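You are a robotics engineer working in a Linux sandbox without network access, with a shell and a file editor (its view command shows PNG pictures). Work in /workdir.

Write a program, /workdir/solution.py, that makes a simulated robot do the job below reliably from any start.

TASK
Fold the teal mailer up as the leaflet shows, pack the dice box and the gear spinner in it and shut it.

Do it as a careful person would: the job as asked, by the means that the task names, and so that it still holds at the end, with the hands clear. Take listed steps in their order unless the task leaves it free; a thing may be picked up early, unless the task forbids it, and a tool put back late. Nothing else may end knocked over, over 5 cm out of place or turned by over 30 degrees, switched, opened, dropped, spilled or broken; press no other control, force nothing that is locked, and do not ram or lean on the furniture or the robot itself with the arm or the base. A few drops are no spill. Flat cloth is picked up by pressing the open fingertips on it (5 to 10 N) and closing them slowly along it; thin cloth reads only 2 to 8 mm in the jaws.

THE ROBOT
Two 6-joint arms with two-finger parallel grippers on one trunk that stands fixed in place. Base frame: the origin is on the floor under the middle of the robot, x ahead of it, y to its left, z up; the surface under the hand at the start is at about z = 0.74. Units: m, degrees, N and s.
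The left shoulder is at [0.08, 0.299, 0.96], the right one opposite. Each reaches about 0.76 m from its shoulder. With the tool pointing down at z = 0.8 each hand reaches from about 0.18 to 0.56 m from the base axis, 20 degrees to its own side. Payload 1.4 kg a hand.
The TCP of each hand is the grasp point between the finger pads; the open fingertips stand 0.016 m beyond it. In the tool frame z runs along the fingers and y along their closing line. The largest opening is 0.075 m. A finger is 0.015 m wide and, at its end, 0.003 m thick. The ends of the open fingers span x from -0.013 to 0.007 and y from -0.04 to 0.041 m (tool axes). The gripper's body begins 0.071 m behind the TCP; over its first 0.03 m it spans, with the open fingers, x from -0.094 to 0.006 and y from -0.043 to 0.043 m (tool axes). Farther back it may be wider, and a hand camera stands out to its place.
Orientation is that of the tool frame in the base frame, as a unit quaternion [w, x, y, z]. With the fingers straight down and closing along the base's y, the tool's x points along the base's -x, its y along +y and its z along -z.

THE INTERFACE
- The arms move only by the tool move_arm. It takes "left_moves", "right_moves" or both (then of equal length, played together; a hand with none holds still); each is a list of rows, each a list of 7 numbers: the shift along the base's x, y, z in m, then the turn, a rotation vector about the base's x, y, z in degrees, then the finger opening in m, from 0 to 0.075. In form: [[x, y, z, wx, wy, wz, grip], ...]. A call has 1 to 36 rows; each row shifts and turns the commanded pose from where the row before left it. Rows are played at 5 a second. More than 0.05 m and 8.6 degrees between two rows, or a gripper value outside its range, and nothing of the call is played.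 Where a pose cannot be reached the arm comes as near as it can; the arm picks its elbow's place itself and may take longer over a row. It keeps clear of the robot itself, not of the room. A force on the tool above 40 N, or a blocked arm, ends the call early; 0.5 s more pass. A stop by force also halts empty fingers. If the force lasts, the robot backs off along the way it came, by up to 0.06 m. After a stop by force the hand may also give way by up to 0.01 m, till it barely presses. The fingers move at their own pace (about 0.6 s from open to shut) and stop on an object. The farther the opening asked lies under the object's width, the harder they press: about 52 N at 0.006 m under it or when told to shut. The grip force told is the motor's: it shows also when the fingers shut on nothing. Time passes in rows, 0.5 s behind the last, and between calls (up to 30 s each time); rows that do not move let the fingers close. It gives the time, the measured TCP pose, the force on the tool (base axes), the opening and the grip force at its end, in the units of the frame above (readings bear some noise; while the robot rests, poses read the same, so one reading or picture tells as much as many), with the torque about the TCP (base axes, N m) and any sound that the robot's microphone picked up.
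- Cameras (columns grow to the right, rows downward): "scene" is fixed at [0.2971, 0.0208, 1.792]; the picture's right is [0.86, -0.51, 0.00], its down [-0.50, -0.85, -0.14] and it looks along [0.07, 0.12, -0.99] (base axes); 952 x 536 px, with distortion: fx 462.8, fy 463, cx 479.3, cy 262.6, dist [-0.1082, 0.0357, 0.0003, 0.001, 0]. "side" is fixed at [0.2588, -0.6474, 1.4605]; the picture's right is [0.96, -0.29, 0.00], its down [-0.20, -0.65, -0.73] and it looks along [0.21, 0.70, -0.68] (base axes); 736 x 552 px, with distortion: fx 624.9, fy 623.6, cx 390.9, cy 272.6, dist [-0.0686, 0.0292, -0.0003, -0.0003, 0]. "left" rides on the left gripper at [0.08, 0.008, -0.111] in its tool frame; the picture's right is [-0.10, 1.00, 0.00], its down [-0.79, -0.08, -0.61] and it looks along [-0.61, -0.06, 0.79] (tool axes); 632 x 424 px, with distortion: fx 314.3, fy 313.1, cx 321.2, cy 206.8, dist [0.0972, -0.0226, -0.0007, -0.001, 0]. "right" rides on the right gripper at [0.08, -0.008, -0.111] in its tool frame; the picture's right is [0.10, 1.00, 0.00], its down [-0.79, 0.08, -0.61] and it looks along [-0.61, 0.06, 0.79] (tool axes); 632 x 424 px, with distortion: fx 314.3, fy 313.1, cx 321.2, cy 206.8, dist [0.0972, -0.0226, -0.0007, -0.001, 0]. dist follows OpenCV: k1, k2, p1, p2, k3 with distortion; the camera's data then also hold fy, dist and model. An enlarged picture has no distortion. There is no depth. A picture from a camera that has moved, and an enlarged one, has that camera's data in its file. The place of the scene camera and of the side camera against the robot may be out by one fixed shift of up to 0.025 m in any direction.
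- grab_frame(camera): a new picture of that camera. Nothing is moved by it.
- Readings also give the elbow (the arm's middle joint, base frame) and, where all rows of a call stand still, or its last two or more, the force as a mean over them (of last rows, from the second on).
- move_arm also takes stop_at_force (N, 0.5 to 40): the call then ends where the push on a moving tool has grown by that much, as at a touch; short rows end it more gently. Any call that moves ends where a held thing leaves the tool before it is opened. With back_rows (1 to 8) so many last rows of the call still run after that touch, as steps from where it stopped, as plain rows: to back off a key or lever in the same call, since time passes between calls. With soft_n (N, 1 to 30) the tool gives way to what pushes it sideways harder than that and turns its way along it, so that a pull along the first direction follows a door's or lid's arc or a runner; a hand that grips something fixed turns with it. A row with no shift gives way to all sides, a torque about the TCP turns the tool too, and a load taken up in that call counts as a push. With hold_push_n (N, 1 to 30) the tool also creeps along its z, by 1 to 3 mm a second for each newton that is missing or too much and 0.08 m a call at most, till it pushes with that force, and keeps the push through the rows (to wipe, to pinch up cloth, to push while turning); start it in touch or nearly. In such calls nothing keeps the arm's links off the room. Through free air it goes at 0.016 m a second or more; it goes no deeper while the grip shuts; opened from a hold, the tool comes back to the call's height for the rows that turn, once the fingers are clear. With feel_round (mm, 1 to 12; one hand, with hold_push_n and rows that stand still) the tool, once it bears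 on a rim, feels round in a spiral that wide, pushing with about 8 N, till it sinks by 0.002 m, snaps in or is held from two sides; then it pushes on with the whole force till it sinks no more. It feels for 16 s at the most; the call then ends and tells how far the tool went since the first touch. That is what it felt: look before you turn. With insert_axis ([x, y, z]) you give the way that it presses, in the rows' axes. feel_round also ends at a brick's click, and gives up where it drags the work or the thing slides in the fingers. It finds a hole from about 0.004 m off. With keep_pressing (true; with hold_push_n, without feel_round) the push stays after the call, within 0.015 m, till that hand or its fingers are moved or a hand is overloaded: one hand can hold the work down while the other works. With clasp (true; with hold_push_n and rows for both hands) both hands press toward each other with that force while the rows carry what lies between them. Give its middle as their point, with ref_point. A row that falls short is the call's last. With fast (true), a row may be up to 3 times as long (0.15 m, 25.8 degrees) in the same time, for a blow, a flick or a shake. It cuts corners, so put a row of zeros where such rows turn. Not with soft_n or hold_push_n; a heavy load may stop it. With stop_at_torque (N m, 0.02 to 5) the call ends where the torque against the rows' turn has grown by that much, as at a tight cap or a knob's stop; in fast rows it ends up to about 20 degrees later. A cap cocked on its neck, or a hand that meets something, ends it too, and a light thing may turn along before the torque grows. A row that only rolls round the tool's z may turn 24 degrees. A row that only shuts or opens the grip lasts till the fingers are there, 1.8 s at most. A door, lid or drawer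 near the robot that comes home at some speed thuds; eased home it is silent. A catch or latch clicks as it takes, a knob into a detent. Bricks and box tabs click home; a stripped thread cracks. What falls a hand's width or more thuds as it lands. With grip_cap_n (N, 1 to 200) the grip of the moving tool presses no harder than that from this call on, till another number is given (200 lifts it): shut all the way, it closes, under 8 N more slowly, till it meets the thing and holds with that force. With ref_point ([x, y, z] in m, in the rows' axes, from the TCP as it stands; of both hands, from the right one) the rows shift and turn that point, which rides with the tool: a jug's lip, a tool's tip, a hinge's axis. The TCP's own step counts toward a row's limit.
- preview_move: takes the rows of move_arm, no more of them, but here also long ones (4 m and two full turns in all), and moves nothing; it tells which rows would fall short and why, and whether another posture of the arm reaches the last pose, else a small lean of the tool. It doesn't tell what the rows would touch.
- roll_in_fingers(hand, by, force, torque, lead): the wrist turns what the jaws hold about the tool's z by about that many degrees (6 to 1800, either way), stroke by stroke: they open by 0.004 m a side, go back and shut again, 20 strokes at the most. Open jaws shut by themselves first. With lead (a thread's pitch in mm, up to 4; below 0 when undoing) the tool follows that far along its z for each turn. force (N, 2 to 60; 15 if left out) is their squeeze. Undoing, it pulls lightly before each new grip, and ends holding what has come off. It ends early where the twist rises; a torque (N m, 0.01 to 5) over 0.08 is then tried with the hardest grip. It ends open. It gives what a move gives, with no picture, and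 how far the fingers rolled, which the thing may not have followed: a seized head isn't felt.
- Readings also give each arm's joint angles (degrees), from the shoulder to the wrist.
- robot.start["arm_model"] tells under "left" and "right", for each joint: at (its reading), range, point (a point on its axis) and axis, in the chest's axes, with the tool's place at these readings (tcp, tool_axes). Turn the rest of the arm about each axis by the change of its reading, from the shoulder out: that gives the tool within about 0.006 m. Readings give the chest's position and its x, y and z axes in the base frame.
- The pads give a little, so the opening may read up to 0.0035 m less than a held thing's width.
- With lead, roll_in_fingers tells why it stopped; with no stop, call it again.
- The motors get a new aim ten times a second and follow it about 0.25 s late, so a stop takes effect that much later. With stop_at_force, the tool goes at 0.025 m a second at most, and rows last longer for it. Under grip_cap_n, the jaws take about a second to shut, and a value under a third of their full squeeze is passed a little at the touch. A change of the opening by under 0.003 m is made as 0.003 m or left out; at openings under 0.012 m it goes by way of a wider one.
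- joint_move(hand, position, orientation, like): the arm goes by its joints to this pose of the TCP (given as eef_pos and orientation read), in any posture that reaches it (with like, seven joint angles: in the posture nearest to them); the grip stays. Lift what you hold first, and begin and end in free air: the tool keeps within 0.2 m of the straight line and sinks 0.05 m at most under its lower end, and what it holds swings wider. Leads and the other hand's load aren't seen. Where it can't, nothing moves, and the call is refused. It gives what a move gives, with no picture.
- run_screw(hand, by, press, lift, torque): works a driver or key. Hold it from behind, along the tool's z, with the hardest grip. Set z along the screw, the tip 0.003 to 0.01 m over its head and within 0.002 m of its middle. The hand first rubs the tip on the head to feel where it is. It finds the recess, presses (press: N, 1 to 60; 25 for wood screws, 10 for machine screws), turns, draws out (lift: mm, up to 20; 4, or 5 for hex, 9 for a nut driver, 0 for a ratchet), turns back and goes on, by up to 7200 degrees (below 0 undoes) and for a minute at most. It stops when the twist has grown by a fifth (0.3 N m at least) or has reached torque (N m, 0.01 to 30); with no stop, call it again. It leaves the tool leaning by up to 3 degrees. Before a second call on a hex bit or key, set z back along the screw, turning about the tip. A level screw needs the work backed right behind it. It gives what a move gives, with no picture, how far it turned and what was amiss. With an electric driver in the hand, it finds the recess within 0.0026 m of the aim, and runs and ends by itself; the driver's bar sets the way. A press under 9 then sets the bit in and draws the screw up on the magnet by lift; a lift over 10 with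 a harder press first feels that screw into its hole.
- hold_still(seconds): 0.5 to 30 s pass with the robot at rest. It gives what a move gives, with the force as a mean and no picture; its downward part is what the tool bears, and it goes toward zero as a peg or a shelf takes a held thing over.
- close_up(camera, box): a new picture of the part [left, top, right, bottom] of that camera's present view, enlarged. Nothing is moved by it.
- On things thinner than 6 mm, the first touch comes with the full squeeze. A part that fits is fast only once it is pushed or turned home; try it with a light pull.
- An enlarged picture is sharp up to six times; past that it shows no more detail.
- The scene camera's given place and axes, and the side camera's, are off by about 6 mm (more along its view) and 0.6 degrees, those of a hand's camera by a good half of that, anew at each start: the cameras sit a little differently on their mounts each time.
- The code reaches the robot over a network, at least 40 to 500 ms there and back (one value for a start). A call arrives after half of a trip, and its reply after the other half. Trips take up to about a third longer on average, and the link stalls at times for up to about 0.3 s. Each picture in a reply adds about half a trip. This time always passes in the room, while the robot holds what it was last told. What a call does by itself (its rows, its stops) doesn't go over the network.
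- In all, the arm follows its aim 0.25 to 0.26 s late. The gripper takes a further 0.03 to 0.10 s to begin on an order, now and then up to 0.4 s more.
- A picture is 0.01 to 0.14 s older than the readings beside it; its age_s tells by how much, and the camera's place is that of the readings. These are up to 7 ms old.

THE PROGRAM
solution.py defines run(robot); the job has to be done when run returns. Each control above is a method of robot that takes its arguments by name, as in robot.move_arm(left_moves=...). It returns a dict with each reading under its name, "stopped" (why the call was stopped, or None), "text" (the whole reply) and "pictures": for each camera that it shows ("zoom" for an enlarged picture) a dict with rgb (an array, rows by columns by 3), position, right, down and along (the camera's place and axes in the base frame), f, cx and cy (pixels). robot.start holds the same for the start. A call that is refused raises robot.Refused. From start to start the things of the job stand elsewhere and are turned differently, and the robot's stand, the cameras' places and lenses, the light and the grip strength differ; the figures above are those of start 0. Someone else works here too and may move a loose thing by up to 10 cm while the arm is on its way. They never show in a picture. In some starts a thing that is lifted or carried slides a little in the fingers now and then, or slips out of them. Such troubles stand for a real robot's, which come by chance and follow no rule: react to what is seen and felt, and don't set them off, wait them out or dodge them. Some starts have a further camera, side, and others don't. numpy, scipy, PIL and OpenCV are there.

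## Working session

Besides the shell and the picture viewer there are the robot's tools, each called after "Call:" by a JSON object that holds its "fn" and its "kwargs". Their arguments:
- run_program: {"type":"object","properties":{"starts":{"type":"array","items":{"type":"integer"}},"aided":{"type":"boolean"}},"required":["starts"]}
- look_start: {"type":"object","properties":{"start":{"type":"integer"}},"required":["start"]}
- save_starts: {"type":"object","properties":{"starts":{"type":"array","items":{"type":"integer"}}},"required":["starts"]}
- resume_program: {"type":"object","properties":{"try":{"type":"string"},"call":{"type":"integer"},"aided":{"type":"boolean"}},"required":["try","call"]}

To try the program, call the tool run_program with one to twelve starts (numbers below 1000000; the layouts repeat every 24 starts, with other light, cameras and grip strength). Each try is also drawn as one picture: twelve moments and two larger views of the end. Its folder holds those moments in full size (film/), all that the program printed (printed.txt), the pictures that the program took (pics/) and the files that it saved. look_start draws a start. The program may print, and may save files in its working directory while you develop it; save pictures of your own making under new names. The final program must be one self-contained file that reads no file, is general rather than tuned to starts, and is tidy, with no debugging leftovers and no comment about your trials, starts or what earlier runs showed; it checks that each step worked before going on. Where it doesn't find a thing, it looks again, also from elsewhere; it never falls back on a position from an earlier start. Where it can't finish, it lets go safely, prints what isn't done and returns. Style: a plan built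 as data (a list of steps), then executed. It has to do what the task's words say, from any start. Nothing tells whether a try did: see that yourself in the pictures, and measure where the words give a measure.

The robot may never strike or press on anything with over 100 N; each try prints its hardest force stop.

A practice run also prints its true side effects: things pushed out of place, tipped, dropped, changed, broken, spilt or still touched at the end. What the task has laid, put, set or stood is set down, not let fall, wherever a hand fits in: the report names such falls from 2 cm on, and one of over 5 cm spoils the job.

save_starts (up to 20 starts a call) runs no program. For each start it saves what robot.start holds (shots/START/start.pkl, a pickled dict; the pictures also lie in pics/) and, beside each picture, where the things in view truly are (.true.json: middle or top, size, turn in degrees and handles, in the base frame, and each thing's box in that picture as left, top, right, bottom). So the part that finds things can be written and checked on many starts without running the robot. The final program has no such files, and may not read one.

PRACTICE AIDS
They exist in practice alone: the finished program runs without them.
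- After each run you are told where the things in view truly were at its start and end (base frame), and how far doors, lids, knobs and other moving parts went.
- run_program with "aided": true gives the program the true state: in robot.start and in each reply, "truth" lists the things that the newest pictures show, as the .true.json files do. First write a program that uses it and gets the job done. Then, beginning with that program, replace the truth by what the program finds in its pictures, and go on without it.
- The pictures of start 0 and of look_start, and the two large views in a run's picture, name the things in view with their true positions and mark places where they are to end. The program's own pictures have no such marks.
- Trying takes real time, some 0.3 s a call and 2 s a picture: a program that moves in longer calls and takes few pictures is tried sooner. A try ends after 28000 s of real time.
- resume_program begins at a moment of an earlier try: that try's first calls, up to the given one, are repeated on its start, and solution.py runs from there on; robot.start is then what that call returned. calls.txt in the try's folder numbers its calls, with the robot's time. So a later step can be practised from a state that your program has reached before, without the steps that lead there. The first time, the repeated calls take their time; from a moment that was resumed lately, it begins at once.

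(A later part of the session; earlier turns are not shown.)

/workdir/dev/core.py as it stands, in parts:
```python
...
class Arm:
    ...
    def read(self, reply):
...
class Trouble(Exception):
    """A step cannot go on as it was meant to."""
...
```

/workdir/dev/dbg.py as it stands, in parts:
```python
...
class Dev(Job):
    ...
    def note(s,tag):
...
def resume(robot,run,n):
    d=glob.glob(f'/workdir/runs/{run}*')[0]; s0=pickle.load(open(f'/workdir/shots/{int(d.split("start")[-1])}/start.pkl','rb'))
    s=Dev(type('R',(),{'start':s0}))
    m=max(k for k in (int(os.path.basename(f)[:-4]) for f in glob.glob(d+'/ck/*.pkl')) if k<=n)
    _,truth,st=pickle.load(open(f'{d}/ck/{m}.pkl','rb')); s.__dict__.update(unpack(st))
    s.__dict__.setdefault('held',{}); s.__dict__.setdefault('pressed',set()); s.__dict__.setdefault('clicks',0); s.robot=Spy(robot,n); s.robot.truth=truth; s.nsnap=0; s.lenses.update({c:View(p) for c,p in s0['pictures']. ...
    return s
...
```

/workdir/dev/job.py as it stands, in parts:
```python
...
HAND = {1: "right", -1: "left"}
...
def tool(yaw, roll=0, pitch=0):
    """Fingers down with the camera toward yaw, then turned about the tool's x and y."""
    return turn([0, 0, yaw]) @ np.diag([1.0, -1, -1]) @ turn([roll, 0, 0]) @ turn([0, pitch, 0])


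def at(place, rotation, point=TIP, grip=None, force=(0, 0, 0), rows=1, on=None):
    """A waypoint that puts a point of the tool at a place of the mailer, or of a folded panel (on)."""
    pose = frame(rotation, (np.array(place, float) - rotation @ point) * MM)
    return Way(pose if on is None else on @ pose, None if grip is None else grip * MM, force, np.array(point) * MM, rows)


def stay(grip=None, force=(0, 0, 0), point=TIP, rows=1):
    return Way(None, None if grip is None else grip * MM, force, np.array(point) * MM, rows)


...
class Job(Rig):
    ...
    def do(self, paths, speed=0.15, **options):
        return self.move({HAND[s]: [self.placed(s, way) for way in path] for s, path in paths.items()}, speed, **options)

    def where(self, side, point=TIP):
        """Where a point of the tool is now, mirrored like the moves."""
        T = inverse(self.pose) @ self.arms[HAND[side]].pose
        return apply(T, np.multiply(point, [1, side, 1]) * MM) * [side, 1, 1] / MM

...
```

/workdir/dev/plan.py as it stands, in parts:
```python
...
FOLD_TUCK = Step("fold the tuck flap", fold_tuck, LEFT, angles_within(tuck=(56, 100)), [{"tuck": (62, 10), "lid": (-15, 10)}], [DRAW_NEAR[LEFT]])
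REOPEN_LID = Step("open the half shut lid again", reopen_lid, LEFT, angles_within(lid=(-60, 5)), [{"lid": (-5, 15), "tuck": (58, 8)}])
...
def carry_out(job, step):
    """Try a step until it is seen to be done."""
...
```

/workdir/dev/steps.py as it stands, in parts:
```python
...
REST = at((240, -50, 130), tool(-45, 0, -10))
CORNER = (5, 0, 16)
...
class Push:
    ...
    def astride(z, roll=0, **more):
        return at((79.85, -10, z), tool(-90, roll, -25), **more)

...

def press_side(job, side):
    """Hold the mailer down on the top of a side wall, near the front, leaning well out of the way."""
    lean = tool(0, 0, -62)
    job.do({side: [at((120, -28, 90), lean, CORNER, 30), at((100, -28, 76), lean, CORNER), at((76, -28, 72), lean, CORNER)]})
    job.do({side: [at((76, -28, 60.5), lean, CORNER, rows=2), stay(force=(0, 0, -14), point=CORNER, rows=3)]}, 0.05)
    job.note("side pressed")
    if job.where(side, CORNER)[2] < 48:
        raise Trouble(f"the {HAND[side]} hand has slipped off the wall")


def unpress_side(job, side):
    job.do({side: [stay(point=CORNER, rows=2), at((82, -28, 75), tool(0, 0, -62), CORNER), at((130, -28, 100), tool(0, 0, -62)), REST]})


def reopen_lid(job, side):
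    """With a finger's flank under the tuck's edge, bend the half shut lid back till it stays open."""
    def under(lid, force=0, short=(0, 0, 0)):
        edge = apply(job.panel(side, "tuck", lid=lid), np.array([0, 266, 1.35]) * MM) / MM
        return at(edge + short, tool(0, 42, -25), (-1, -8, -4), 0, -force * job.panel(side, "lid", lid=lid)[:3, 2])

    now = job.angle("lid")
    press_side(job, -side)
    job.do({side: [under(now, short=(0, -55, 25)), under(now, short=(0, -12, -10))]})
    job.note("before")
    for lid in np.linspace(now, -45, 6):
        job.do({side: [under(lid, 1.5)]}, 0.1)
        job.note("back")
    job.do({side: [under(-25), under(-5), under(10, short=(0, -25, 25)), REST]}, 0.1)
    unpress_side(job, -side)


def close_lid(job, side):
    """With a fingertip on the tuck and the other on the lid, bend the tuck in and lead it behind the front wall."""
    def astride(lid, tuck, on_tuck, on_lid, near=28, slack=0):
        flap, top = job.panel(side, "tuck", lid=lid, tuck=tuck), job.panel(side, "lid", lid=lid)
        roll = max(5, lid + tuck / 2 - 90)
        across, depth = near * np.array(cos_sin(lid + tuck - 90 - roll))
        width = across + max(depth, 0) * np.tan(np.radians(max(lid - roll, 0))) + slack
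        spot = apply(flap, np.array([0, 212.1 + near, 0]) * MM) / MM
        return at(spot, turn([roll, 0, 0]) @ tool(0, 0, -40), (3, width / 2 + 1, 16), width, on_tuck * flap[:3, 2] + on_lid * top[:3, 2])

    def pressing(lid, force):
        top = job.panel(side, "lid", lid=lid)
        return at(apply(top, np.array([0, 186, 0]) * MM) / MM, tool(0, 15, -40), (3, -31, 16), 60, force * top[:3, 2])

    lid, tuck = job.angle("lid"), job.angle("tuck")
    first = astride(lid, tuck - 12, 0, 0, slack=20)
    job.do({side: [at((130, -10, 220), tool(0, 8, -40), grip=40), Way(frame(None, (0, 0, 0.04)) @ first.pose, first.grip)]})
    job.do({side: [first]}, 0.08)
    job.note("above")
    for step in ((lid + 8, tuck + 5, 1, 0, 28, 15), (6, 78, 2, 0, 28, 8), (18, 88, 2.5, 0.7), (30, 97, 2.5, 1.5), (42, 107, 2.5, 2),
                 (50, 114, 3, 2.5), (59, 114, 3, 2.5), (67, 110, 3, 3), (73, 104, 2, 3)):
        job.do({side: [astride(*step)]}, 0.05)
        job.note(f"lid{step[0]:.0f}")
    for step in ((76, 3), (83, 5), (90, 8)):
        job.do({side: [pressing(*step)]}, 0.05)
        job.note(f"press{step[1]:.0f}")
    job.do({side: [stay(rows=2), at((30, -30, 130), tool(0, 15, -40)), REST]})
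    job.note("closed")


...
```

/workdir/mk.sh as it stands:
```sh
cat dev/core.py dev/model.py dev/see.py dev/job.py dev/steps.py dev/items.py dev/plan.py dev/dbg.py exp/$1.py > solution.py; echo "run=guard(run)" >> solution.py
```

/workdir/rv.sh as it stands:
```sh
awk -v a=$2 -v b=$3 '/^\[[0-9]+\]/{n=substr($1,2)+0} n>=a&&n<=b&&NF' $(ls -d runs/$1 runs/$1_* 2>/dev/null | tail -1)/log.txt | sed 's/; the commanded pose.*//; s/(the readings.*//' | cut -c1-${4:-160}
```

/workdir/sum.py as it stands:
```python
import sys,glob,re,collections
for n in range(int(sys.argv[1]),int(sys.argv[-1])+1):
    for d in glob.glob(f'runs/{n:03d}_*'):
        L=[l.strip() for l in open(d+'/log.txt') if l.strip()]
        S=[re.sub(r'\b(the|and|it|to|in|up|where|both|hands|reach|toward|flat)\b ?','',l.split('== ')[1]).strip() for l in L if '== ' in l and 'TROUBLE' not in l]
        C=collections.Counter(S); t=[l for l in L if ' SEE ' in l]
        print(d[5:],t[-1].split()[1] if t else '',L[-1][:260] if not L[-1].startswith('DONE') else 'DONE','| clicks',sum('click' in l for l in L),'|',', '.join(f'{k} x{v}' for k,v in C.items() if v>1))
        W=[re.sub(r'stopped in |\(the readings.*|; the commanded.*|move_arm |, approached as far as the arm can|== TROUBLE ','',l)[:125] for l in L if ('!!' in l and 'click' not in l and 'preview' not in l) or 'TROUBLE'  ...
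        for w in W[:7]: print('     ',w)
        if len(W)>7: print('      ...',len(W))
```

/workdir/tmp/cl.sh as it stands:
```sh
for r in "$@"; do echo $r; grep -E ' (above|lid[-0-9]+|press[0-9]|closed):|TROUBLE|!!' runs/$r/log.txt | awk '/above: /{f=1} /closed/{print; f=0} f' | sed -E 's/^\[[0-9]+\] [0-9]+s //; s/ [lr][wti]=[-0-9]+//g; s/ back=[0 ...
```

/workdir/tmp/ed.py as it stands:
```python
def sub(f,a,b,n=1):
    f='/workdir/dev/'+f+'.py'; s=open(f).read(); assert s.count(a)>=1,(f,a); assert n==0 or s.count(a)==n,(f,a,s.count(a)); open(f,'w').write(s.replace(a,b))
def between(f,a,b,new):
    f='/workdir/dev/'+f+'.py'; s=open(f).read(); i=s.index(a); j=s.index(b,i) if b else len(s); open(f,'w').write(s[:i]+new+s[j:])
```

```bash
cd /workdir && sh rv.sh 066_start13 0 600 150 | head -32;  sh tmp/cl.sh 066_start13
```

```text
[546] == open the half shut lid again
[548] 1047s side pressed: rw=100 | d0,1,0 R(75,-28,67) F(0,-1,14) w30
[549] 1050s before:  | d0,1,0 L(-6,-61,104) F(-1,-1,1) w0
[550] 1051s back: tuck=67 lid=30 | d0,1,0 L(-10,-44,123) F(1,0,-3) w0
[551] 1052s back: tuck=61 lid=16 | d0,1,0 L(-10,-21,150) F(0,-1,-1) w0
[552] 1053s back: tuck=57 lid=3 | d0,1,0 L(-10,10,169) F(-1,-3,0) w0
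[553] 1054s back: tuck=53 lid=-10 | d0,0,0 L(-8,45,175) F(-2,-3,-1) w0
[554] 1056s back: tuck=52 lid=-23 | d0,0,0 L(-6,78,169) F(-2,-3,0) w0
[555] 1057s back: lid=-36 back=87 | d0,0,0 L(-5,108,151) F(-2,-6,0) w0
[561] 1068s SEE 432,8,-91 lid=-5 tuck=55 lt=93(-5) li=86(+6) rt=95(-6) ri=85(+7)
[561] == fold the tuck flap
[564] 1085s side held: ri=86 back=89 lid=-5 tuck=55 | d-3,0,0[(1, 0)] R(78,-14,47) F(-2,1,13) w9
[566] 1091s gripped: tuck=70 | d-4,0,0[(1, 0)] L(15,33,172) F(-1,-1,1) w2
[568] 1099s twisted: tuck=111 lid=-41 back=86 | d-4,1,-1[(1, 0)] L(16,98,141) F(-1,-4,3) w2
[569] 1105s tuck: back=89 lid=-8 tuck=66 | d-4,1,-1[(1, 0)]
[574] 1111s SEE 432,12,-92 lid=-8 tuck=66 lt=93(-5) li=86(+6) rt=94(-5) ri=86(+6)
[574] == shut the lid
[576] 1121s above: rt=94 | d-1,1,0 L(-1,69,186) F(1,5,1) w40
[577] 1122s lid2: tuck=69 lid=2 back=90 | d-1,1,-1 L(-1,48,177) F(0,4,2) w40
[578] 1124s lid6: tuck=79 lid=6 | d-1,1,-1 L(-1,36,170) F(2,4,3) w35
[579] 1125s lid18: tuck=87 lid=21 | d-1,1,-1 L(-2,9,155) F(2,3,2) w29
[580] 1126s lid30: tuck=94 lid=30 | d-1,1,-1 L(-2,-6,141) F(2,2,4) w29
[581] 1128s lid42: tuck=103 lid=38 | d-1,2,0 L(-2,-12,125) F(1,1,4) w34
[582] 1129s lid50: tuck=107 lid=50 | d0,11,0 L(-3,-15,113) F(1,2,2) w31
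[583] 1130s lid59: tuck=104 lid=57 back=91 | d-1,14,0 L(-2,-19,102) F(0,0,3) w30
[584] 1131s lid67:  | d0,20,0 L(-4,-16,100) F(-1,-2,5) w31
[585] 1133s lid73: tuck=101 front=90 | d0,20,0 L(-5,-19,98) F(-2,-1,7) w35
[586] 1134s press3: tuck=68 lid=80 | d1,7,-4 L(2,-53,72) F(-1,-2,1) w60
[587] 1135s press5: tuck=56 lid=85 | d0,6,-4 L(2,-54,66) F(0,-1,6) w60
[588] 1136s press8: tuck=46 lid=86 | d0,6,-4 L(0,-53,65) F(-3,-3,14) w60
[589] 1140s closed: tuck=61 lid=48 | d0,9,-5
[593] 1142s SEE 440,11,-96 lid=48 tuck=61 lt=93(-5) li=86(+6) rt=94(-5) ri=86(+6)
066_start13
above: d-1,1,0 L(-1,69,186) w40;lid2: t69 l2 d-1,1,-1 L(-1,48,177) w40;lid6: t79 l6 d-1,1,-1 L(-1,36,170) w35;lid18: t87 l21 d-1,1,-1 L(-2,9,155) w29;lid30: t94 l30 d-1,1,-1 L(-2,-6,141) w29;lid42: t103 l38 d-1,2,0 L(-2,-12,125) w34;lid50: t107 l50 d0,11,0 L(-3,-15,113) w31;lid59: t104 l57 d-1,14,0 L(-2,-19,102) w30;lid67:  d0,20,0 L(-4,-16,100) w31;lid73: t101 front=90 d0,20,0 L(-5,-19,98) w35;press3: t68 l80 d1,7,-4 L(2,-53,72) w60;press5: t56 l85 d0,6,-4 L(2,-54,66) w60;press8: t46 l86 d0,6,-4 L(0,-53,65) w60;
closed: t61 l48 d0,9,-5;above: d-1,1,0 L(-2,63,183) w40;lid4: t70 l6 d-1,1,0 L(-2,43,174) w40;lid6: t77 l10 d-1,1,0 L(-2,33,169) w35;lid18: t86 l25 d-1,1,0 L(-1,6,152) w29;lid30: t89 l38 d-1,4,-1 L(0,-11,134) w29;lid42: l48 d-1,11,-1 L(-1,-14,120) w33;lid50: l59 d-2,17,-2 L(1,-18,106) w30;lid59: t86 l65 d-2,21,-2 L(1,-21,96) w30;lid67: t82 l71 d-2,22,-2 L(1,-26,84) w34;lid73: t74 l78 d-3,21,-2 L(2,-31,74) w33;press3: t67 l83 d-4,15,-1 L(3,-55,70) w60;press5: t54 l85 d-4,14,-1 L(1,-55,66) w60;press8: t43 l87 d-4,14,-1 L(-1,-56,64) w60;
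closed: t58 l48 d-3,17,-1;above:  d-1,0,0[(1, 0)] L(-2,62,190) w36;lid5: t60 l8 d-1,0,0[(1, 0)] L(-1,39,177) w39;lid6: t75 l12 d-1,0,0 L(-1,30,168) w35;lid18: t81 l28 d-1,0,0 L(-1,3,152) w29;lid30: t85 l41 d-1,2,-1 L(0,-12,134) w29;lid42: t83 l50 d-2,14,-1 L(0,-14,118) w33;lid50: l61 d-2,18,-2 L(1,-19,105) w30;lid59: l67 d-2,19,-2 L(2,-24,94) w30;lid67: t80 l73 d-2,20,-2 L(2,-28,82) w34;lid73: t72 l79 d-2,20,-2[(1, 0)] L(3,-33,72) w33;press3: t65 l83 d-3,17,-2[(1, 0)] L(3,-55,70) w60;press5: t52 l86 d-3,16,-2 L(1,-55,65) w60;press8: t41 d-3,16,-2;
```

```bash
cd /workdir && cat > tmp/e1.py <<'E'
exec(open('/workdir/tmp/ed.py').read())
between('steps','def press_side','def reopen_lid','''def press_side(job, side):
    """Hold the mailer down on the top of a side wall, near the front, where the lid comes last."""
    lean = tool(0, 0, -65)
    for x in (76.5, 73):
        job.do({side: [at((120, -28, 90), lean, CORNER, 30), at((100, -28, 76), lean, CORNER), at((x, -28, 72), lean, CORNER)]})
        job.do({side: [at((x, -28, 60.5), lean, CORNER, rows=2), stay(force=(0, 0, -14), point=CORNER, rows=3)]}, 0.05)
        job.note("side pressed")
        if job.where(side, CORNER)[2] > 48:
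            return
        job.do({side: [at((125, -40, 60), lean, CORNER)]}, 0.08)
    raise Trouble(f"the {HAND[side]} hand has slipped off the wall")


def unpress_side(job, side):
    lean = tool(0, 0, -65)
    job.do({side: [at((78, -28, 64), lean, CORNER, rows=3), at((95, -28, 74), lean, CORNER), at((130, -28, 100), lean), REST]})


''')
sub('steps','''    first = astride(lid, tuck - 12, 0, 0, slack=20)
''','''    first = astride(lid, tuck - 12, 0, 0, slack=20)
    press_side(job, -side)
''')
sub('steps','''(67, 110, 3, 3), (73, 104, 2, 3)):
        job.do({side: [astride(*step)]}, 0.05)
        job.note(f"lid{step[0]:.0f}")
''','''(67, 110, 3, 3)):
        job.do({side: [astride(*step)]}, 0.05)
        job.note(f"lid{step[0]:.0f}")
    job.do({side: [astride(70, 105, 1.5, 3.5)]}, 0.05)
    job.note("lid70")
    unpress_side(job, -side)
    job.note("lid71")
''')
E
python3 tmp/e1.py; cat > exp/g2.py <<'E'
def run(robot):
    j=resume(robot,'064_start13',546)
    carry_out(j,REOPEN_LID); carry_out(j,FOLD_TUCK); close_lid(j,-1)
E
sh mk.sh g2
```

```text
(no output)
```

Call:
{"fn": "resume_program", "kwargs": {"try": "064_start13", "call": 546, "aided": true}}

```text
start 13: the program ran to its end; ended at 1147 s after 46 calls; force stops 0; side effects: none; picture: runs/067_start13/film.png
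truly, at the start (base frame, m): teal mailer middle [0.421, -0.161, 0.741], turned -20.0 degrees; dice box middle [0.353, -0.409, 0.749], turned 31.0 degrees; teal mailer inside top [0.422, -0.158, 0.743], turned -20.0 degrees; gear spinner middle [0.427, 0.224, 0.748], turned 135.0 degrees; teal mailer left front ear middle [0.296, -0.201, 0.741], turned to -0.0 degrees (shut 90.0, open 0.0); teal mailer front wall middle [0.392, -0.238, 0.741], turned to 0.0 degrees (shut 90.0, open 0.0); teal mailer left outer wall middle [0.314, -0.122, 0.741], turned to -0.0 degrees (shut 90.0, open 0.0); teal mailer left wall top middle [0.282, -0.11, 0.741], turned to -0.0 degrees (shut 90.0, open 0.0); teal mailer left inner wall middle [0.251, -0.098, 0.741], turned to -0.0 degrees (shut 90.0, open 0.0); teal mailer right front ear middle [0.489, -0.272, 0.741], turned to -0.0 degrees (shut 90.0, open 0.0); teal mailer left back ear middle [0.353, -0.05, 0.741], turned to 0.0 degrees (shut 90.0, open 0.0); teal mailer back wall middle [0.449, -0.084, 0.741], turned to -0.0 degrees (shut 90.0, open 0.0); teal mailer right outer wall middle [0.527, -0.201, 0.741], turned to -0.0 degrees (shut 90.0, open 0.0); teal mailer right wall top middle [0.559, -0.213, 0.741], turned to -0.0 degrees (shut 90.0, open 0.0); teal mailer right back ear middle [0.545, -0.121, 0.741], turned to 0.0 degrees (shut 90.0, open 0.0); teal mailer right inner wall middle [0.59, -0.224, 0.741], turned to -0.0 degrees (shut 90.0, open 0.0)
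truly, at the end (base frame, m): teal mailer middle [0.432, 0.018, 0.741], turned -89.0 degrees; dice box middle [0.436, -0.004, 0.752], turned 1.0 degrees; teal mailer inside top [0.436, 0.018, 0.743], turned -89.0 degrees; gear spinner middle [0.446, 0.047, 0.751], turned 116.0 degrees; teal mailer left wall top middle [0.431, 0.098, 0.802], turned to 93.3 degrees (shut 90.0, open 0.0); teal mailer right wall top middle [0.433, -0.062, 0.802], turned to 94.8 degrees (shut 90.0, open 0.0); teal mailer left outer wall middle [0.431, 0.102, 0.772], turned to 89.6 degrees (shut 90.0, open 0.0); teal mailer right outer wall middle [0.433, -0.065, 0.772], turned to 89.6 degrees (shut 90.0, open 0.0); teal mailer left inner wall middle [0.432, 0.095, 0.772], turned to 86.0 degrees (shut 90.0, open 0.0); teal mailer left lid wing middle [0.433, 0.086, 0.778], turned to 100.0 degrees (shut 90.0, open 0.0); teal mailer right inner wall middle [0.433, -0.058, 0.772], turned to 84.5 degrees (shut 90.0, open 0.0); teal mailer left back ear middle [0.46, 0.099, 0.77], turned to 89.5 degrees (shut 90.0, open 0.0); teal mailer right lid wing middle [0.435, -0.05, 0.778], turned to 100.0 degrees (shut 90.0, open 0.0); teal mailer lid middle [0.433, 0.018, 0.8], turned to 91.5 degrees (shut 90.0, open 0.0); teal mailer front wall middle [0.381, 0.018, 0.772], turned to 89.3 degrees (shut 90.0, open 0.0); teal mailer tuck flap middle [0.384, 0.018, 0.771], turned to 88.1 degrees (shut 90.0, open 0.0)
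truly, parts that move: teal mailer left front ear turns from 90 (shut) to 0 (open) degrees: -0 at the start, -0 to 89.4 on the way, 89.4 at the end; teal mailer front wall turns from 90 (shut) to 0 (open) degrees: 0 at the start, 0 to 89.5 on the way, 89.3 at the end; teal mailer left outer wall turns from 90 (shut) to 0 (open) degrees: -0 at the start, -0 to 89.6 on the way, 89.6 at the end; teal mailer left wall top turns from 90 (shut) to 0 (open) degrees: -0 at the start, -0 to 93.4 on the way, 93.3 at the end; teal mailer left inner wall turns from 90 (shut) to 0 (open) degrees: -0 at the start, -0 to 86 on the way, 86 at the end; teal mailer right front ear turns from 90 (shut) to 0 (open) degrees: -0 at the start, -0 to 89.5 on the way, 89.5 at the end; teal mailer left back ear turns from 90 (shut) to 0 (open) degrees: 0 at the start, 0 to 89.5 on the way, 89.5 at the end; teal mailer back wall turns from 90 (shut) to 0 (open) degrees: -0 at the start, -0 to 91.2 on the way, 91.2 at the end
```

```bash
cd /workdir && sh rv.sh 067_start13 560 600 150
```

```text
[561] 1068s SEE 432,8,-91 lid=-5 tuck=55 lt=93(-5) li=86(+6) rt=95(-7) ri=84(+8)
[561] == fold the tuck flap
[564] 1087s side held: ri=86 back=89 lid=-5 tuck=55 | d-3,1,0[(1, 0)] R(77,-14,46) F(-1,-1,14) w9
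[566] 1093s gripped: tuck=70 | d-3,1,0[(1, 0)] L(16,34,172) F(-1,-2,0) w2
[568] 1101s twisted: tuck=112 lid=-42 back=86 | d-3,1,0[(1, 0)] L(17,99,139) F(-1,-3,2) w2
[569] 1106s tuck: back=89 lid=-8 tuck=65 | d-3,1,0[(1, 0)]
[574] 1112s SEE 432,11,-91 lid=-8 tuck=65 lt=93(-5) li=86(+6) rt=94(-5) ri=86(+6)
[576] 1120s side pressed: ri=84 | d0,0,0 R(76,-27,67) F(1,-1,13) w30
[578] 1125s above:  | d0,0,0 L(-2,67,184) F(1,4,1) w40
[579] 1126s lid2: tuck=70 lid=1 back=90 | d0,0,0 L(-1,48,177) F(0,3,1) w40
[580] 1127s lid6: tuck=81 lid=6 | d0,0,0 L(-1,35,169) F(2,3,1) w35
[581] 1128s lid18: tuck=88 lid=21 | d0,0,0 L(-2,8,154) F(0,1,2) w29
[582] 1130s lid30: tuck=95 lid=30 | d0,0,0 L(-2,-7,140) F(1,2,3) w29
[583] 1131s lid42: tuck=103 lid=37 | d0,0,0 L(-2,-13,126) F(-1,0,4) w33
[584] 1132s lid50: tuck=111 lid=50 | d0,0,0 L(-1,-22,111) F(0,-1,4) w31
[585] 1134s lid59: rw=101 lid=60 | d0,0,0 L(-1,-29,97) F(0,-1,3) w31
[586] 1135s lid67: rw=108 lid=68 back=89 | d0,0,0 L(-2,-32,86) F(0,-2,4) w31
[587] 1136s lid70: tuck=104 rw=117 lid=72 | d0,0,0 L(-2,-35,80) F(0,-1,5) w34
[588] 1140s lid71: tuck=102 lid=73 rw=100 back=90 | d0,1,0[(1, 0)]
[589] 1141s press3: tuck=98 lid=81 | d0,-2,0[(1, 0)] L(3,-53,71) F(0,0,1) w60
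[590] 1142s press5: tuck=88 lid=91 back=91 | d-5,-9,0 L(6,-60,59) F(0,1,5) w60
[591] 1143s press8:  | d-5,-9,0
[592] 1147s closed:  | d-4,-7,1
```

```bash
cd /workdir && rm -rf dev_bak8 && cp -r dev dev_bak8 && sh mk.sh g1
```

```text
(no output)
```

Call:
{"fn": "run_program", "kwargs": {"starts": [14,15,17,19,20,21], "aided": true}}

```text
start 14: the program ran to its end; ended at 1068 s after 569 calls; force stops 0; side effects: none; picture: runs/068_start14/film.png
truly, at the start (base frame, m): teal mailer middle [0.452, 0.11, 0.741], turned -114.0 degrees; dice box middle [0.598, -0.222, 0.749], turned -111.0 degrees; teal mailer inside top [0.455, 0.109, 0.743], turned -114.0 degrees; gear spinner middle [0.633, 0.317, 0.748], turned -5.0 degrees; teal mailer left front ear middle [0.419, 0.237, 0.741], turned to -0.0 degrees (shut 90.0, open 0.0); teal mailer left inner wall middle [0.525, 0.276, 0.741], turned to -0.0 degrees (shut 90.0, open 0.0); teal mailer left wall top middle [0.511, 0.246, 0.741], turned to -0.0 degrees (shut 90.0, open 0.0)
truly, at the end (base frame, m): teal mailer middle [0.412, -0.002, 0.741], turned -90.0 degrees; dice box middle [0.415, -0.029, 0.752], turned 180.0 degrees; teal mailer inside top [0.416, -0.001, 0.743], turned -90.0 degrees; gear spinner middle [0.418, 0.022, 0.751], turned -37.0 degrees; teal mailer left wall top middle [0.412, 0.079, 0.802], turned to 93.4 degrees (shut 90.0, open 0.0); teal mailer right wall top middle [0.413, -0.082, 0.802], turned to 94.8 degrees (shut 90.0, open 0.0); teal mailer left front ear middle [0.382, 0.078, 0.771], turned to 89.4 degrees (shut 90.0, open 0.0); teal mailer right front ear middle [0.384, -0.082, 0.771], turned to 89.5 degrees (shut 90.0, open 0.0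); teal mailer left outer wall middle [0.412, 0.082, 0.772], turned to 89.6 degrees (shut 90.0, open 0.0); teal mailer right outer wall middle [0.413, -0.085, 0.772], turned to 89.6 degrees (shut 90.0, open 0.0); teal mailer left lid wing middle [0.413, 0.067, 0.778], turned to 99.6 degrees (shut 90.0, open 0.0); teal mailer left inner wall middle [0.412, 0.075, 0.772], turned to 85.9 degrees (shut 90.0, open 0.0); teal mailer right lid wing middle [0.414, -0.07, 0.778], turned to 100.3 degrees (shut 90.0, open 0.0); teal mailer right inner wall middle [0.413, -0.078, 0.772], turned to 84.5 degrees (shut 90.0, open 0.0); teal mailer left back ear middle [0.44, 0.079, 0.77], turned to 89.5 degrees (shut 90.0, open 0.0); teal mailer right back ear middle [0.441, -0.081, 0.77], turned to 89.5 degrees (shut 90.0, open 0.0)
truly, parts that move: teal mailer left front ear turns from 90 (shut) to 0 (open) degrees: -0 at the start, -41.6 to 163.5 on the way, 89.4 at the end; teal mailer left inner wall turns from 90 (shut) to 0 (open) degrees: -0 at the start, -0.2 to 110 on the way, 85.9 at the end; teal mailer left wall top turns from 90 (shut) to 0 (open) degrees: -0 at the start, -0 to 98.3 on the way, 93.4 at the end; teal mailer left outer wall turns from 90 (shut) to 0 (open) degrees: -0 at the start, -0.1 to 90.5 on the way, 89.6 at the end; teal mailer front wall turns from 90 (shut) to 0 (open) degrees: 0 at the start, 0 to 150.2 on the way, 89.3 at the end; teal mailer right front ear turns from 90 (shut) to 0 (open) degrees: -0 at the start, -41.6 to 168.7 on the way, 89.5 at the end; teal mailer right outer wall turns from 90 (shut) to 0 (open) degrees: -0 at the start, -0.1 to 102.6 on the way, 89.6 at the end; teal mailer back wall turns from 90 (shut) to 0 (open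) degrees: -0 at the start, -0.1 to 135.8 on the way, 91.2 at the end

start 15: the program ran to its end; ended at 1086 s after 568 calls; force stops 0; side effects: none; picture: runs/068_start15/film.png
truly, at the start (base frame, m): teal mailer middle [0.321, -0.051, 0.741], turned -64.0 degrees; dice box middle [0.353, -0.302, 0.749], turned -34.0 degrees; teal mailer inside top [0.324, -0.05, 0.743], turned -64.0 degrees; gear spinner middle [0.441, 0.219, 0.748], turned 166.0 degrees; teal mailer right wall top middle [0.386, -0.184, 0.741], turned to -0.0 degrees (shut 90.0, open 0.0); teal mailer right front ear middle [0.293, -0.179, 0.741], turned to -0.0 degrees (shut 90.0, open 0.0); teal mailer right outer wall middle [0.371, -0.154, 0.741], turned to -0.0 degrees (shut 90.0, open 0.0); teal mailer right inner wall middle [0.4, -0.214, 0.741], turned to -0.0 degrees (shut 90.0, open 0.0); teal mailer right back ear middle [0.438, -0.108, 0.741], turned to 0.0 degrees (shut 90.0, open 0.0); teal mailer front wall middle [0.247, -0.087, 0.741], turned to 0.0 degrees (shut 90.0, open 0.0); teal mailer back wall middle [0.395, -0.015, 0.741], turned to -0.0 degrees (shut 90.0, open 0.0); teal mailer right lid wing middle [0.508, -0.065, 0.741], turned to 0.0 degrees (shut 90.0, open 0.0); teal mailer left front ear middle [0.204, 0.005, 0.741], turned to -0.0 degrees (shut 90.0, open 0.0); teal mailer lid middle [0.467, 0.02, 0.741], turned to -0.0 degrees (shut 90.0, open 0.0); teal mailer left outer wall middle [0.271, 0.051, 0.741], turned to -0.0 degrees (shut 90.0, open 0.0); teal mailer left back ear middle [0.348, 0.076, 0.741], turned to 0.0 degrees (shut 90.0, open 0.0)
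truly, at the end (base frame, m): teal mailer middle [0.424, -0.015, 0.741], turned -91.0 degrees; dice box middle [0.426, -0.038, 0.752], turned -1.0 degrees; teal mailer inside top [0.428, -0.015, 0.743], turned -91.0 degrees; gear spinner middle [0.43, 0.011, 0.751], turned 148.0 degrees; teal mailer left wall top middle [0.425, 0.065, 0.802], turned to 93.3 degrees (shut 90.0, open 0.0); teal mailer right wall top middle [0.423, -0.095, 0.802], turned to 94.6 degrees (shut 90.0, open 0.0); teal mailer left front ear middle [0.396, 0.066, 0.771], turned to 89.4 degrees (shut 90.0, open 0.0); teal mailer right front ear middle [0.394, -0.095, 0.771], turned to 89.4 degrees (shut 90.0, open 0.0); teal mailer left outer wall middle [0.425, 0.069, 0.772], turned to 89.6 degrees (shut 90.0, open 0.0); teal mailer right outer wall middle [0.423, -0.098, 0.772], turned to 89.6 degrees (shut 90.0, open 0.0); teal mailer left inner wall middle [0.425, 0.062, 0.772], turned to 86.0 degrees (shut 90.0, open 0.0); teal mailer left lid wing middle [0.426, 0.053, 0.778], turned to 100.3 degrees (shut 90.0, open 0.0); teal mailer right lid wing middle [0.425, -0.083, 0.778], turned to 100.4 degrees (shut 90.0, open 0.0); teal mailer right inner wall middle [0.423, -0.091, 0.772], turned to 84.7 degrees (shut 90.0, open 0.0); teal mailer left back ear middle [0.453, 0.065, 0.77], turned to 89.5 degrees (shut 90.0, open 0.0); teal mailer right back ear middle [0.452, -0.095, 0.77], turned to 89.5 degrees (shut 90.0, open 0.0)
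truly, parts that move: teal mailer right wall top turns from 90 (shut) to 0 (open) degrees: -0 at the start, -0.5 to 98.2 on the way, 94.6 at the end; teal mailer right front ear turns from 90 (shut) to 0 (open) degrees: -0 at the start, -32.3 to 160.4 on the way, 89.4 at the end; teal mailer right outer wall turns from 90 (shut) to 0 (open) degrees: -0 at the start, -0.1 to 101.5 on the way, 89.6 at the end; teal mailer right inner wall turns from 90 (shut) to 0 (open) degrees: -0 at the start, -0.1 to 106.9 on the way, 84.7 at the end; teal mailer right back ear turns from 90 (shut) to 0 (open) degrees: 0 at the start, -0.5 to 159.3 on the way, 89.5 at the end; teal mailer front wall turns from 90 (shut) to 0 (open) degrees: 0 at the start, 0 to 148 on the way, 89.2 at the end; teal mailer back wall turns from 90 (shut) to 0 (open) degrees: -0 at the start, -0.1 to 130.3 on the way, 91.2 at the end; teal mailer right lid wing turns from 90 (shut) to 0 (open) degrees: 0 at the start, 0 to 172 on the way, 100.4 at the end

start 17: the program ran to its end; ended at 1065 s after 565 calls; force stops 0; side effects: none; picture: runs/068_start17/film.png
truly, at the start (base frame, m): teal mailer middle [0.516, -0.051, 0.741], turned 23.0 degrees; dice box middle [0.625, -0.344, 0.749], turned -138.0 degrees; teal mailer inside top [0.514, -0.047, 0.743], turned 23.0 degrees; gear spinner middle [0.529, 0.267, 0.748], turned 42.0 degrees; teal mailer left inner wall middle [0.349, -0.12, 0.741], turned to -0.0 degrees (shut 90.0, open 0.0); teal mailer left wall top middle [0.379, -0.107, 0.741], turned to -0.0 degrees (shut 90.0, open 0.0); teal mailer left outer wall middle [0.41, -0.094, 0.741], turned to -0.0 degrees (shut 90.0, open 0.0); teal mailer left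 front ear middle [0.452, -0.164, 0.741], turned to -0.0 degrees (shut 90.0, open 0.0); teal mailer left back ear middle [0.39, -0.016, 0.741], turned to 0.0 degrees (shut 90.0, open 0.0); teal mailer front wall middle [0.547, -0.126, 0.741], turned to 0.0 degrees (shut 90.0, open 0.0); teal mailer back wall middle [0.484, 0.025, 0.741], turned to -0.0 degrees (shut 90.0, open 0.0); teal mailer left lid wing middle [0.366, 0.063, 0.741], turned to 0.0 degrees (shut 90.0, open 0.0); teal mailer lid middle [0.453, 0.099, 0.741], turned to -0.0 degrees (shut 90.0, open 0.0); teal mailer right front ear middle [0.641, -0.086, 0.741], turned to -0.0 degrees (shut 90.0, open 0.0); teal mailer right outer wall middle [0.621, -0.007, 0.741], turned to -0.0 degrees (shut 90.0, open 0.0); teal mailer right back ear middle [0.579, 0.063, 0.741], turned to 0.0 degrees (shut 90.0, open 0.0)
truly, at the end (base frame, m): teal mailer middle [0.431, 0.007, 0.742], turned -88.0 degrees; dice box middle [0.438, -0.019, 0.753], turned 179.0 degrees; teal mailer inside top [0.435, 0.007, 0.744], turned -88.0 degrees; gear spinner middle [0.444, 0.031, 0.752], turned 9.0 degrees; teal mailer left lid wing middle [0.487, 0.103, 0.852], turned to 7.3 degrees (shut 90.0, open 0.0); teal mailer left wall top middle [0.429, 0.087, 0.803], turned to 93.2 degrees (shut 90.0, open 0.0); teal mailer right lid wing middle [0.474, -0.06, 0.856], turned to 99.4 degrees (shut 90.0, open 0.0); teal mailer right wall top middle [0.437, -0.123, 0.785], turned to 54.1 degrees (shut 90.0, open 0.0); teal mailer tuck flap middle [0.507, 0.01, 0.927], turned to 0.1 degrees (shut 90.0, open 0.0); teal mailer right inner wall middle [0.436, -0.095, 0.798], turned to 66.9 degrees (shut 90.0, open 0.0); teal mailer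 left front ear middle [0.356, 0.102, 0.768], turned to -36.9 degrees (shut 90.0, open 0.0); teal mailer right front ear middle [0.369, -0.097, 0.769], turned to -22.5 degrees (shut 90.0, open 0.0); teal mailer left outer wall middle [0.428, 0.09, 0.773], turned to 89.5 degrees (shut 90.0, open 0.0); teal mailer left inner wall middle [0.429, 0.083, 0.773], turned to 86.1 degrees (shut 90.0, open 0.0); teal mailer left back ear middle [0.457, 0.088, 0.771], turned to 89.4 degrees (shut 90.0, open 0.0); teal mailer right outer wall middle [0.436, -0.1, 0.762], turned to 39.9 degrees (shut 90.0, open 0.0)
truly, parts that move: teal mailer left inner wall turns from 90 (shut) to 0 (open) degrees: -0 at the start, -0.2 to 108.3 on the way, 86.1 at the end; teal mailer left wall top turns from 90 (shut) to 0 (open) degrees: -0 at the start, -0 to 95.4 on the way, 93.2 at the end; teal mailer left outer wall turns from 90 (shut) to 0 (open) degrees: -0 at the start, -0 to 92 on the way, 89.5 at the end; teal mailer left front ear turns from 90 (shut) to 0 (open) degrees: -0 at the start, -47.2 to 0.9 on the way, -36.9 at the end; teal mailer left back ear turns from 90 (shut) to 0 (open) degrees: 0 at the start, -3 to 169.3 on the way, 89.4 at the end; teal mailer front wall turns from 90 (shut) to 0 (open) degrees: 0 at the start, 0 to 151.7 on the way, 75.8 at the end; teal mailer back wall turns from 90 (shut) to 0 (open) degrees: -0 at the start, -0 to 136.8 on the way, 89.8 at the end; teal mailer left lid wing turns from 90 (shut) to 0 (open) degrees: 0 at the start, -0.2 to 34.9 on the way, 7.3 at the end

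start 19: the program ran to its end; ended at 557 s after 327 calls; force stops 1, the hardest at 40 N; side effects: none; picture: runs/068_start19/film.png
truly, at the start (base frame, m): teal mailer middle [0.512, -0.184, 0.741], turned 66.0 degrees; dice box middle [0.615, -0.467, 0.749], turned -5.0 degrees; teal mailer inside top [0.509, -0.183, 0.743], turned 66.0 degrees; gear spinner middle [0.413, 0.067, 0.748], turned -147.0 degrees; teal mailer left inner wall middle [0.437, -0.349, 0.741], turned to -0.0 degrees (shut 90.0, open 0.0); teal mailer left wall top middle [0.451, -0.319, 0.741], turned to -0.0 degrees (shut 90.0, open 0.0)
truly, at the end (base frame, m): teal mailer middle [0.448, -0.008, 0.741], turned -93.0 degrees; dice box middle [0.615, -0.467, 0.749], turned -5.0 degrees; teal mailer inside top [0.452, -0.008, 0.743], turned -93.0 degrees; gear spinner middle [0.434, 0.441, 0.748], turned -124.0 degrees; teal mailer left lid wing middle [0.546, 0.081, 0.844], turned to 5.4 degrees (shut 90.0, open 0.0); teal mailer right lid wing middle [0.54, -0.107, 0.843], turned to 0.1 degrees (shut 90.0, open 0.0); teal mailer right inner wall middle [0.44, -0.189, 0.742], turned to 0.0 degrees (shut 90.0, open 0.0); teal mailer left inner wall middle [0.457, 0.172, 0.742], turned to -0.0 degrees (shut 90.0, open 0.0); teal mailer left front ear middle [0.374, 0.098, 0.751], turned to 0.8 degrees (shut 90.0, open 0.0); teal mailer right front ear middle [0.365, -0.107, 0.751], turned to 0.3 degrees (shut 90.0, open 0.0); teal mailer right wall top middle [0.442, -0.156, 0.742], turned to 0.0 degrees (shut 90.0, open 0.0); teal mailer left wall top middle [0.455, 0.139, 0.742], turned to -0.0 degrees (shut 90.0, open 0.0); teal mailer left outer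 wall middle [0.454, 0.106, 0.742], turned to 0.1 degrees (shut 90.0, open 0.0); teal mailer right outer wall middle [0.443, -0.122, 0.742], turned to 0.0 degrees (shut 90.0, open 0.0); teal mailer right back ear middle [0.505, -0.114, 0.769], turned to -1.2 degrees (shut 90.0, open 0.0); teal mailer left back ear middle [0.515, 0.091, 0.769], turned to -1.2 degrees (shut 90.0, open 0.0)
truly, parts that move: teal mailer left inner wall turns from 90 (shut) to 0 (open) degrees: -0 at the start, -0 to -0 on the way, -0 at the end; teal mailer left wall top turns from 90 (shut) to 0 (open) degrees: -0 at the start, -0 to -0 on the way, -0 at the end; teal mailer left back ear turns from 90 (shut) to 0 (open) degrees: 0 at the start, -1.3 to 0.1 on the way, -1.2 at the end; teal mailer left outer wall turns from 90 (shut) to 0 (open) degrees: -0 at the start, -0 to 0.8 on the way, 0.1 at the end; teal mailer left lid wing turns from 90 (shut) to 0 (open) degrees: 0 at the start, -1.6 to 30.2 on the way, 5.4 at the end; teal mailer left front ear turns from 90 (shut) to 0 (open) degrees: -0 at the start, -0 to 0.9 on the way, 0.8 at the end; teal mailer back wall turns from 90 (shut) to 0 (open) degrees: -0 at the start, -0 to 135.2 on the way, 70.3 at the end; teal mailer lid turns from 90 (shut) to 0 (open) degrees: -0 at the start, -23.7 to 1.9 on the way, -8.4 at the end

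start 20: the program ran to its end; ended at 1062 s after 579 calls; force stops 0; side effects: none; picture: runs/068_start20/film.png
truly, at the start (base frame, m): teal mailer middle [0.337, -0.017, 0.741], turned -85.0 degrees; dice box middle [0.276, -0.355, 0.749], turned 45.0 degrees; teal mailer inside top [0.341, -0.016, 0.743], turned -85.0 degrees; gear spinner middle [0.428, 0.367, 0.748], turned 6.0 degrees; teal mailer right inner wall middle [0.351, -0.197, 0.741], turned to -0.0 degrees (shut 90.0, open 0.0); teal mailer right wall top middle [0.349, -0.164, 0.741], turned to -0.0 degrees (shut 90.0, open 0.0); teal mailer right outer wall middle [0.346, -0.13, 0.741], turned to -0.0 degrees (shut 90.0, open 0.0); teal mailer right front ear middle [0.265, -0.125, 0.741], turned to -0.0 degrees (shut 90.0, open 0.0); teal mailer right back ear middle [0.425, -0.112, 0.741], turned to 0.0 degrees (shut 90.0, open 0.0); teal mailer right lid wing middle [0.506, -0.098, 0.741], turned to 0.0 degrees (shut 90.0, open 0.0); teal mailer front wall middle [0.255, -0.023, 0.741], turned to 0.0 degrees (shut 90.0, open 0.0); teal mailer back wall middle [0.419, -0.01, 0.741], turned to -0.0 degrees (shut 90.0, open 0.0); teal mailer lid middle [0.499, -0.004, 0.741], turned to -0.0 degrees (shut 90.0, open 0.0); teal mailer left front ear middle [0.248, 0.079, 0.741], turned to -0.0 degrees (shut 90.0, open 0.0); teal mailer left outer wall middle [0.328, 0.097, 0.741], turned to -0.0 degrees (shut 90.0, open 0.0); teal mailer left back ear middle [0.409, 0.092, 0.741], turned to 0.0 degrees (shut 90.0, open 0.0)
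truly, at the end (base frame, m): teal mailer middle [0.433, -0.023, 0.742], turned -92.0 degrees; dice box middle [0.437, -0.043, 0.752], turned 1.0 degrees; teal mailer inside top [0.437, -0.023, 0.743], turned -92.0 degrees; gear spinner middle [0.438, 0.01, 0.751], turned -35.0 degrees; teal mailer right lid wing middle [0.49, -0.119, 0.852], turned to 0.0 degrees (shut 90.0, open 0.0); teal mailer left lid wing middle [0.495, 0.069, 0.852], turned to 7.6 degrees (shut 90.0, open 0.0); teal mailer right wall top middle [0.43, -0.103, 0.802], turned to 94.8 degrees (shut 90.0, open 0.0); teal mailer left inner wall middle [0.437, 0.084, 0.797], turned to 63.7 degrees (shut 90.0, open 0.0); teal mailer left wall top middle [0.438, 0.11, 0.78], turned to 54.1 degrees (shut 90.0, open 0.0); teal mailer tuck flap middle [0.508, -0.026, 0.927], turned to 0.1 degrees (shut 90.0, open 0.0); teal mailer right outer wall middle [0.43, -0.106, 0.772], turned to 89.6 degrees (shut 90.0, open 0.0); teal mailer right inner wall middle [0.43, -0.099, 0.772], turned to 84.5 degrees (shut 90.0, open 0.0); teal mailer left front ear middle [0.407, 0.058, 0.771], turned to 91.0 degrees (shut 90.0, open 0.0); teal mailer left outer wall middle [0.437, 0.086, 0.759], turned to 35.0 degrees (shut 90.0, open 0.0); teal mailer right back ear middle [0.459, -0.104, 0.771], turned to 89.4 degrees (shut 90.0, open 0.0); teal mailer lid middle [0.494, -0.025, 0.852], turned to -9.7 degrees (shut 90.0, open 0.0)
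truly, parts that move: teal mailer right inner wall turns from 90 (shut) to 0 (open) degrees: -0 at the start, -0.2 to 107.1 on the way, 84.5 at the end; teal mailer right wall top turns from 90 (shut) to 0 (open) degrees: -0 at the start, -0.2 to 96.7 on the way, 94.8 at the end; teal mailer right outer wall turns from 90 (shut) to 0 (open) degrees: -0 at the start, -0.1 to 103 on the way, 89.6 at the end; teal mailer right front ear turns from 90 (shut) to 0 (open) degrees: -0 at the start, -32.7 to 162.7 on the way, 89.4 at the end; teal mailer right back ear turns from 90 (shut) to 0 (open) degrees: 0 at the start, -1.1 to 163.1 on the way, 89.4 at the end; teal mailer right lid wing turns from 90 (shut) to 0 (open) degrees: 0 at the start, 0 to 0 on the way, 0 at the end; teal mailer front wall turns from 90 (shut) to 0 (open) degrees: 0 at the start, 0 to 148.1 on the way, 89.4 at the end; teal mailer back wall turns from 90 (shut) to 0 (open) degrees: -0 at the start, -0 to 137.4 on the way, 89.4 at the end

start 21: the program ran to its end; ended at 555 s after 294 calls; force stops 0; side effects: none; picture: runs/068_start21/film.png
truly, at the start (base frame, m): teal mailer middle [0.399, 0.108, 0.741], turned -150.0 degrees; dice box middle [0.374, -0.306, 0.749], turned 127.0 degrees; teal mailer inside top [0.401, 0.105, 0.743], turned -150.0 degrees; gear spinner middle [0.504, 0.314, 0.748], turned 175.0 degrees; teal mailer right inner wall middle [0.243, 0.017, 0.741], turned to -0.0 degrees (shut 90.0, open 0.0); teal mailer right back ear middle [0.352, -0.013, 0.741], turned to 0.0 degrees (shut 90.0, open 0.0); teal mailer right wall top middle [0.272, 0.033, 0.741], turned to -0.0 degrees (shut 90.0, open 0.0); teal mailer right lid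 wing middle [0.4, -0.08, 0.741], turned to 0.0 degrees (shut 90.0, open 0.0); teal mailer right outer wall middle [0.301, 0.05, 0.741], turned to -0.0 degrees (shut 90.0, open 0.0); teal mailer back wall middle [0.441, 0.037, 0.741], turned to -0.0 degrees (shut 90.0, open 0.0); teal mailer right front ear middle [0.27, 0.126, 0.741], turned to -0.0 degrees (shut 90.0, open 0.0); teal mailer lid middle [0.482, -0.032, 0.741], turned to -0.0 degrees (shut 90.0, open 0.0); teal mailer tuck flap middle [0.52, -0.098, 0.741], turned to -0.0 degrees (shut 90.0, open 0.0); teal mailer front wall middle [0.358, 0.179, 0.741], turned to 0.0 degrees (shut 90.0, open 0.0); teal mailer left lid wing middle [0.563, 0.016, 0.741], turned to 0.0 degrees (shut 90.0, open 0.0); teal mailer left back ear middle [0.529, 0.091, 0.741], turned to 0.0 degrees (shut 90.0, open 0.0)
truly, at the end (base frame, m): teal mailer middle [0.424, 0.014, 0.741], turned -88.0 degrees; dice box middle [0.437, -0.438, 0.749], turned -178.0 degrees; teal mailer inside top [0.428, 0.014, 0.743], turned -88.0 degrees; gear spinner middle [0.402, 0.474, 0.748], turned 175.0 degrees; teal mailer right front ear middle [0.361, -0.088, 0.768], turned to -28.5 degrees (shut 90.0, open 0.0); teal mailer right lid wing middle [0.533, -0.075, 0.839], turned to 6.6 degrees (shut 90.0, open 0.0); teal mailer right inner wall middle [0.432, -0.166, 0.742], turned to -0.0 degrees (shut 90.0, open 0.0); teal mailer left lid wing middle [0.527, 0.113, 0.837], turned to 0.0 degrees (shut 90.0, open 0.0); teal mailer left front ear middle [0.352, 0.111, 0.768], turned to -28.5 degrees (shut 90.0, open 0.0); teal mailer left inner wall middle [0.416, 0.195, 0.742], turned to -0.0 degrees (shut 90.0, open 0.0); teal mailer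 right wall top middle [0.43, -0.134, 0.742], turned to -0.0 degrees (shut 90.0, open 0.0); teal mailer left wall top middle [0.417, 0.162, 0.742], turned to -0.0 degrees (shut 90.0, open 0.0); teal mailer right outer wall middle [0.429, -0.1, 0.742], turned to 0.1 degrees (shut 90.0, open 0.0); teal mailer right back ear middle [0.493, -0.085, 0.767], turned to -1.1 degrees (shut 90.0, open 0.0); teal mailer left back ear middle [0.465, 0.092, 0.777], turned to 99.9 degrees (shut 90.0, open 0.0); teal mailer left outer wall middle [0.419, 0.128, 0.742], turned to 0.0 degrees (shut 90.0, open 0.0)
truly, parts that move: teal mailer right inner wall turns from 90 (shut) to 0 (open) degrees: -0 at the start, -0 to -0 on the way, -0 at the end; teal mailer right back ear turns from 90 (shut) to 0 (open) degrees: 0 at the start, -3.5 to 0.1 on the way, -1.1 at the end; teal mailer right wall top turns from 90 (shut) to 0 (open) degrees: -0 at the start, -0 to -0 on the way, -0 at the end; teal mailer right lid wing turns from 90 (shut) to 0 (open) degrees: 0 at the start, -0.9 to 22 on the way, 6.6 at the end; teal mailer right outer wall turns from 90 (shut) to 0 (open) degrees: -0 at the start, -0 to 0.8 on the way, 0.1 at the end; teal mailer back wall turns from 90 (shut) to 0 (open) degrees: -0 at the start, -0 to 137.1 on the way, 63.9 at the end; teal mailer right front ear turns from 90 (shut) to 0 (open) degrees: -0 at the start, -53.9 to 0.7 on the way, -28.5 at the end; teal mailer lid turns from 90 (shut) to 0 (open) degrees: -0 at the start, -25 to 3.2 on the way, -8.7 at the end
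```

```bash
cd /workdir && python3 sum.py 68
```

```text
068_start19 556s FAILED fold the front wall up | clicks 0 | set gear spinner aside x2, turn mailer x9, tip front wall x4, fold front wall x3
      !! 99 row 5 (left hand): the held thing left the tool
      [100] the gear spinner has slipped from the fingers
      !! 156 row 5 (right hand): the force on the tool passed its limit at 40 N 
      [156] row 5 (right hand): the force on the tool passed its limit at 40 N 
068_start14 1068s DONE | clicks 2 | turn mailer x3, fold front wall x3, draw mailer x2, tip left wall x2
068_start15 1085s DONE | clicks 2 | turn mailer x4, tip right wall x2, press right wall's tab into its slot x2, tip left wall x2, press left wall's tab into its slot x3
      !! 209  right hand out of reach: row 12 (row 12: the arm would meet the other arm; short by 0.007 m and 5.0 degrees)
      not done: press the left wall's tab into its slot
068_start20 1062s FAILED fold the right wing | clicks 1 | turn mailer x3, fold front wall x2, draw mailer x3, tip right wall x2, press left wall's tab into its slot x3, pack dice box x4, fold right wing x3
      !! 185 row 5 (left hand): the arm was blocked (hand on something outside)
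      [186] row 5 (left hand): the arm was blocked (hand on something outside)
      !! 215  right hand out of reach: row 11 (row 11: the arm would meet the other arm; short by 0.005 m and 4.0 degrees)
      not done: press the left wall's tab into its slot
      [451] 860s dice box moved 29.5 -1.1 grasp 180 -30:  | d1,0,0
      [461] the dice box has met something
      [481] the dice box has met something
      ... 12
068_start17 1065s FAILED fold the left wing | clicks 1 | turn mailer x6, draw mailer x3, tip right wall x2, press right wall's tab into its slot x3, press left wall's tab into its slot x3, fold left wing x3
      !! 227  right hand out of reach: row 11 (row 11: the arm would meet the other arm; short by 0.004 m and 3.0 degrees)
      not done: press the right wall's tab into its slot
      not done: press the left wall's tab into its slot
      [535] the right hand has missed the card
      [551] the right hand has missed the card
      [559] the right hand has missed the card
068_start21 553s FAILED fold the left ears in | clicks 0 | turn mailer x3, fold left ears x3
```

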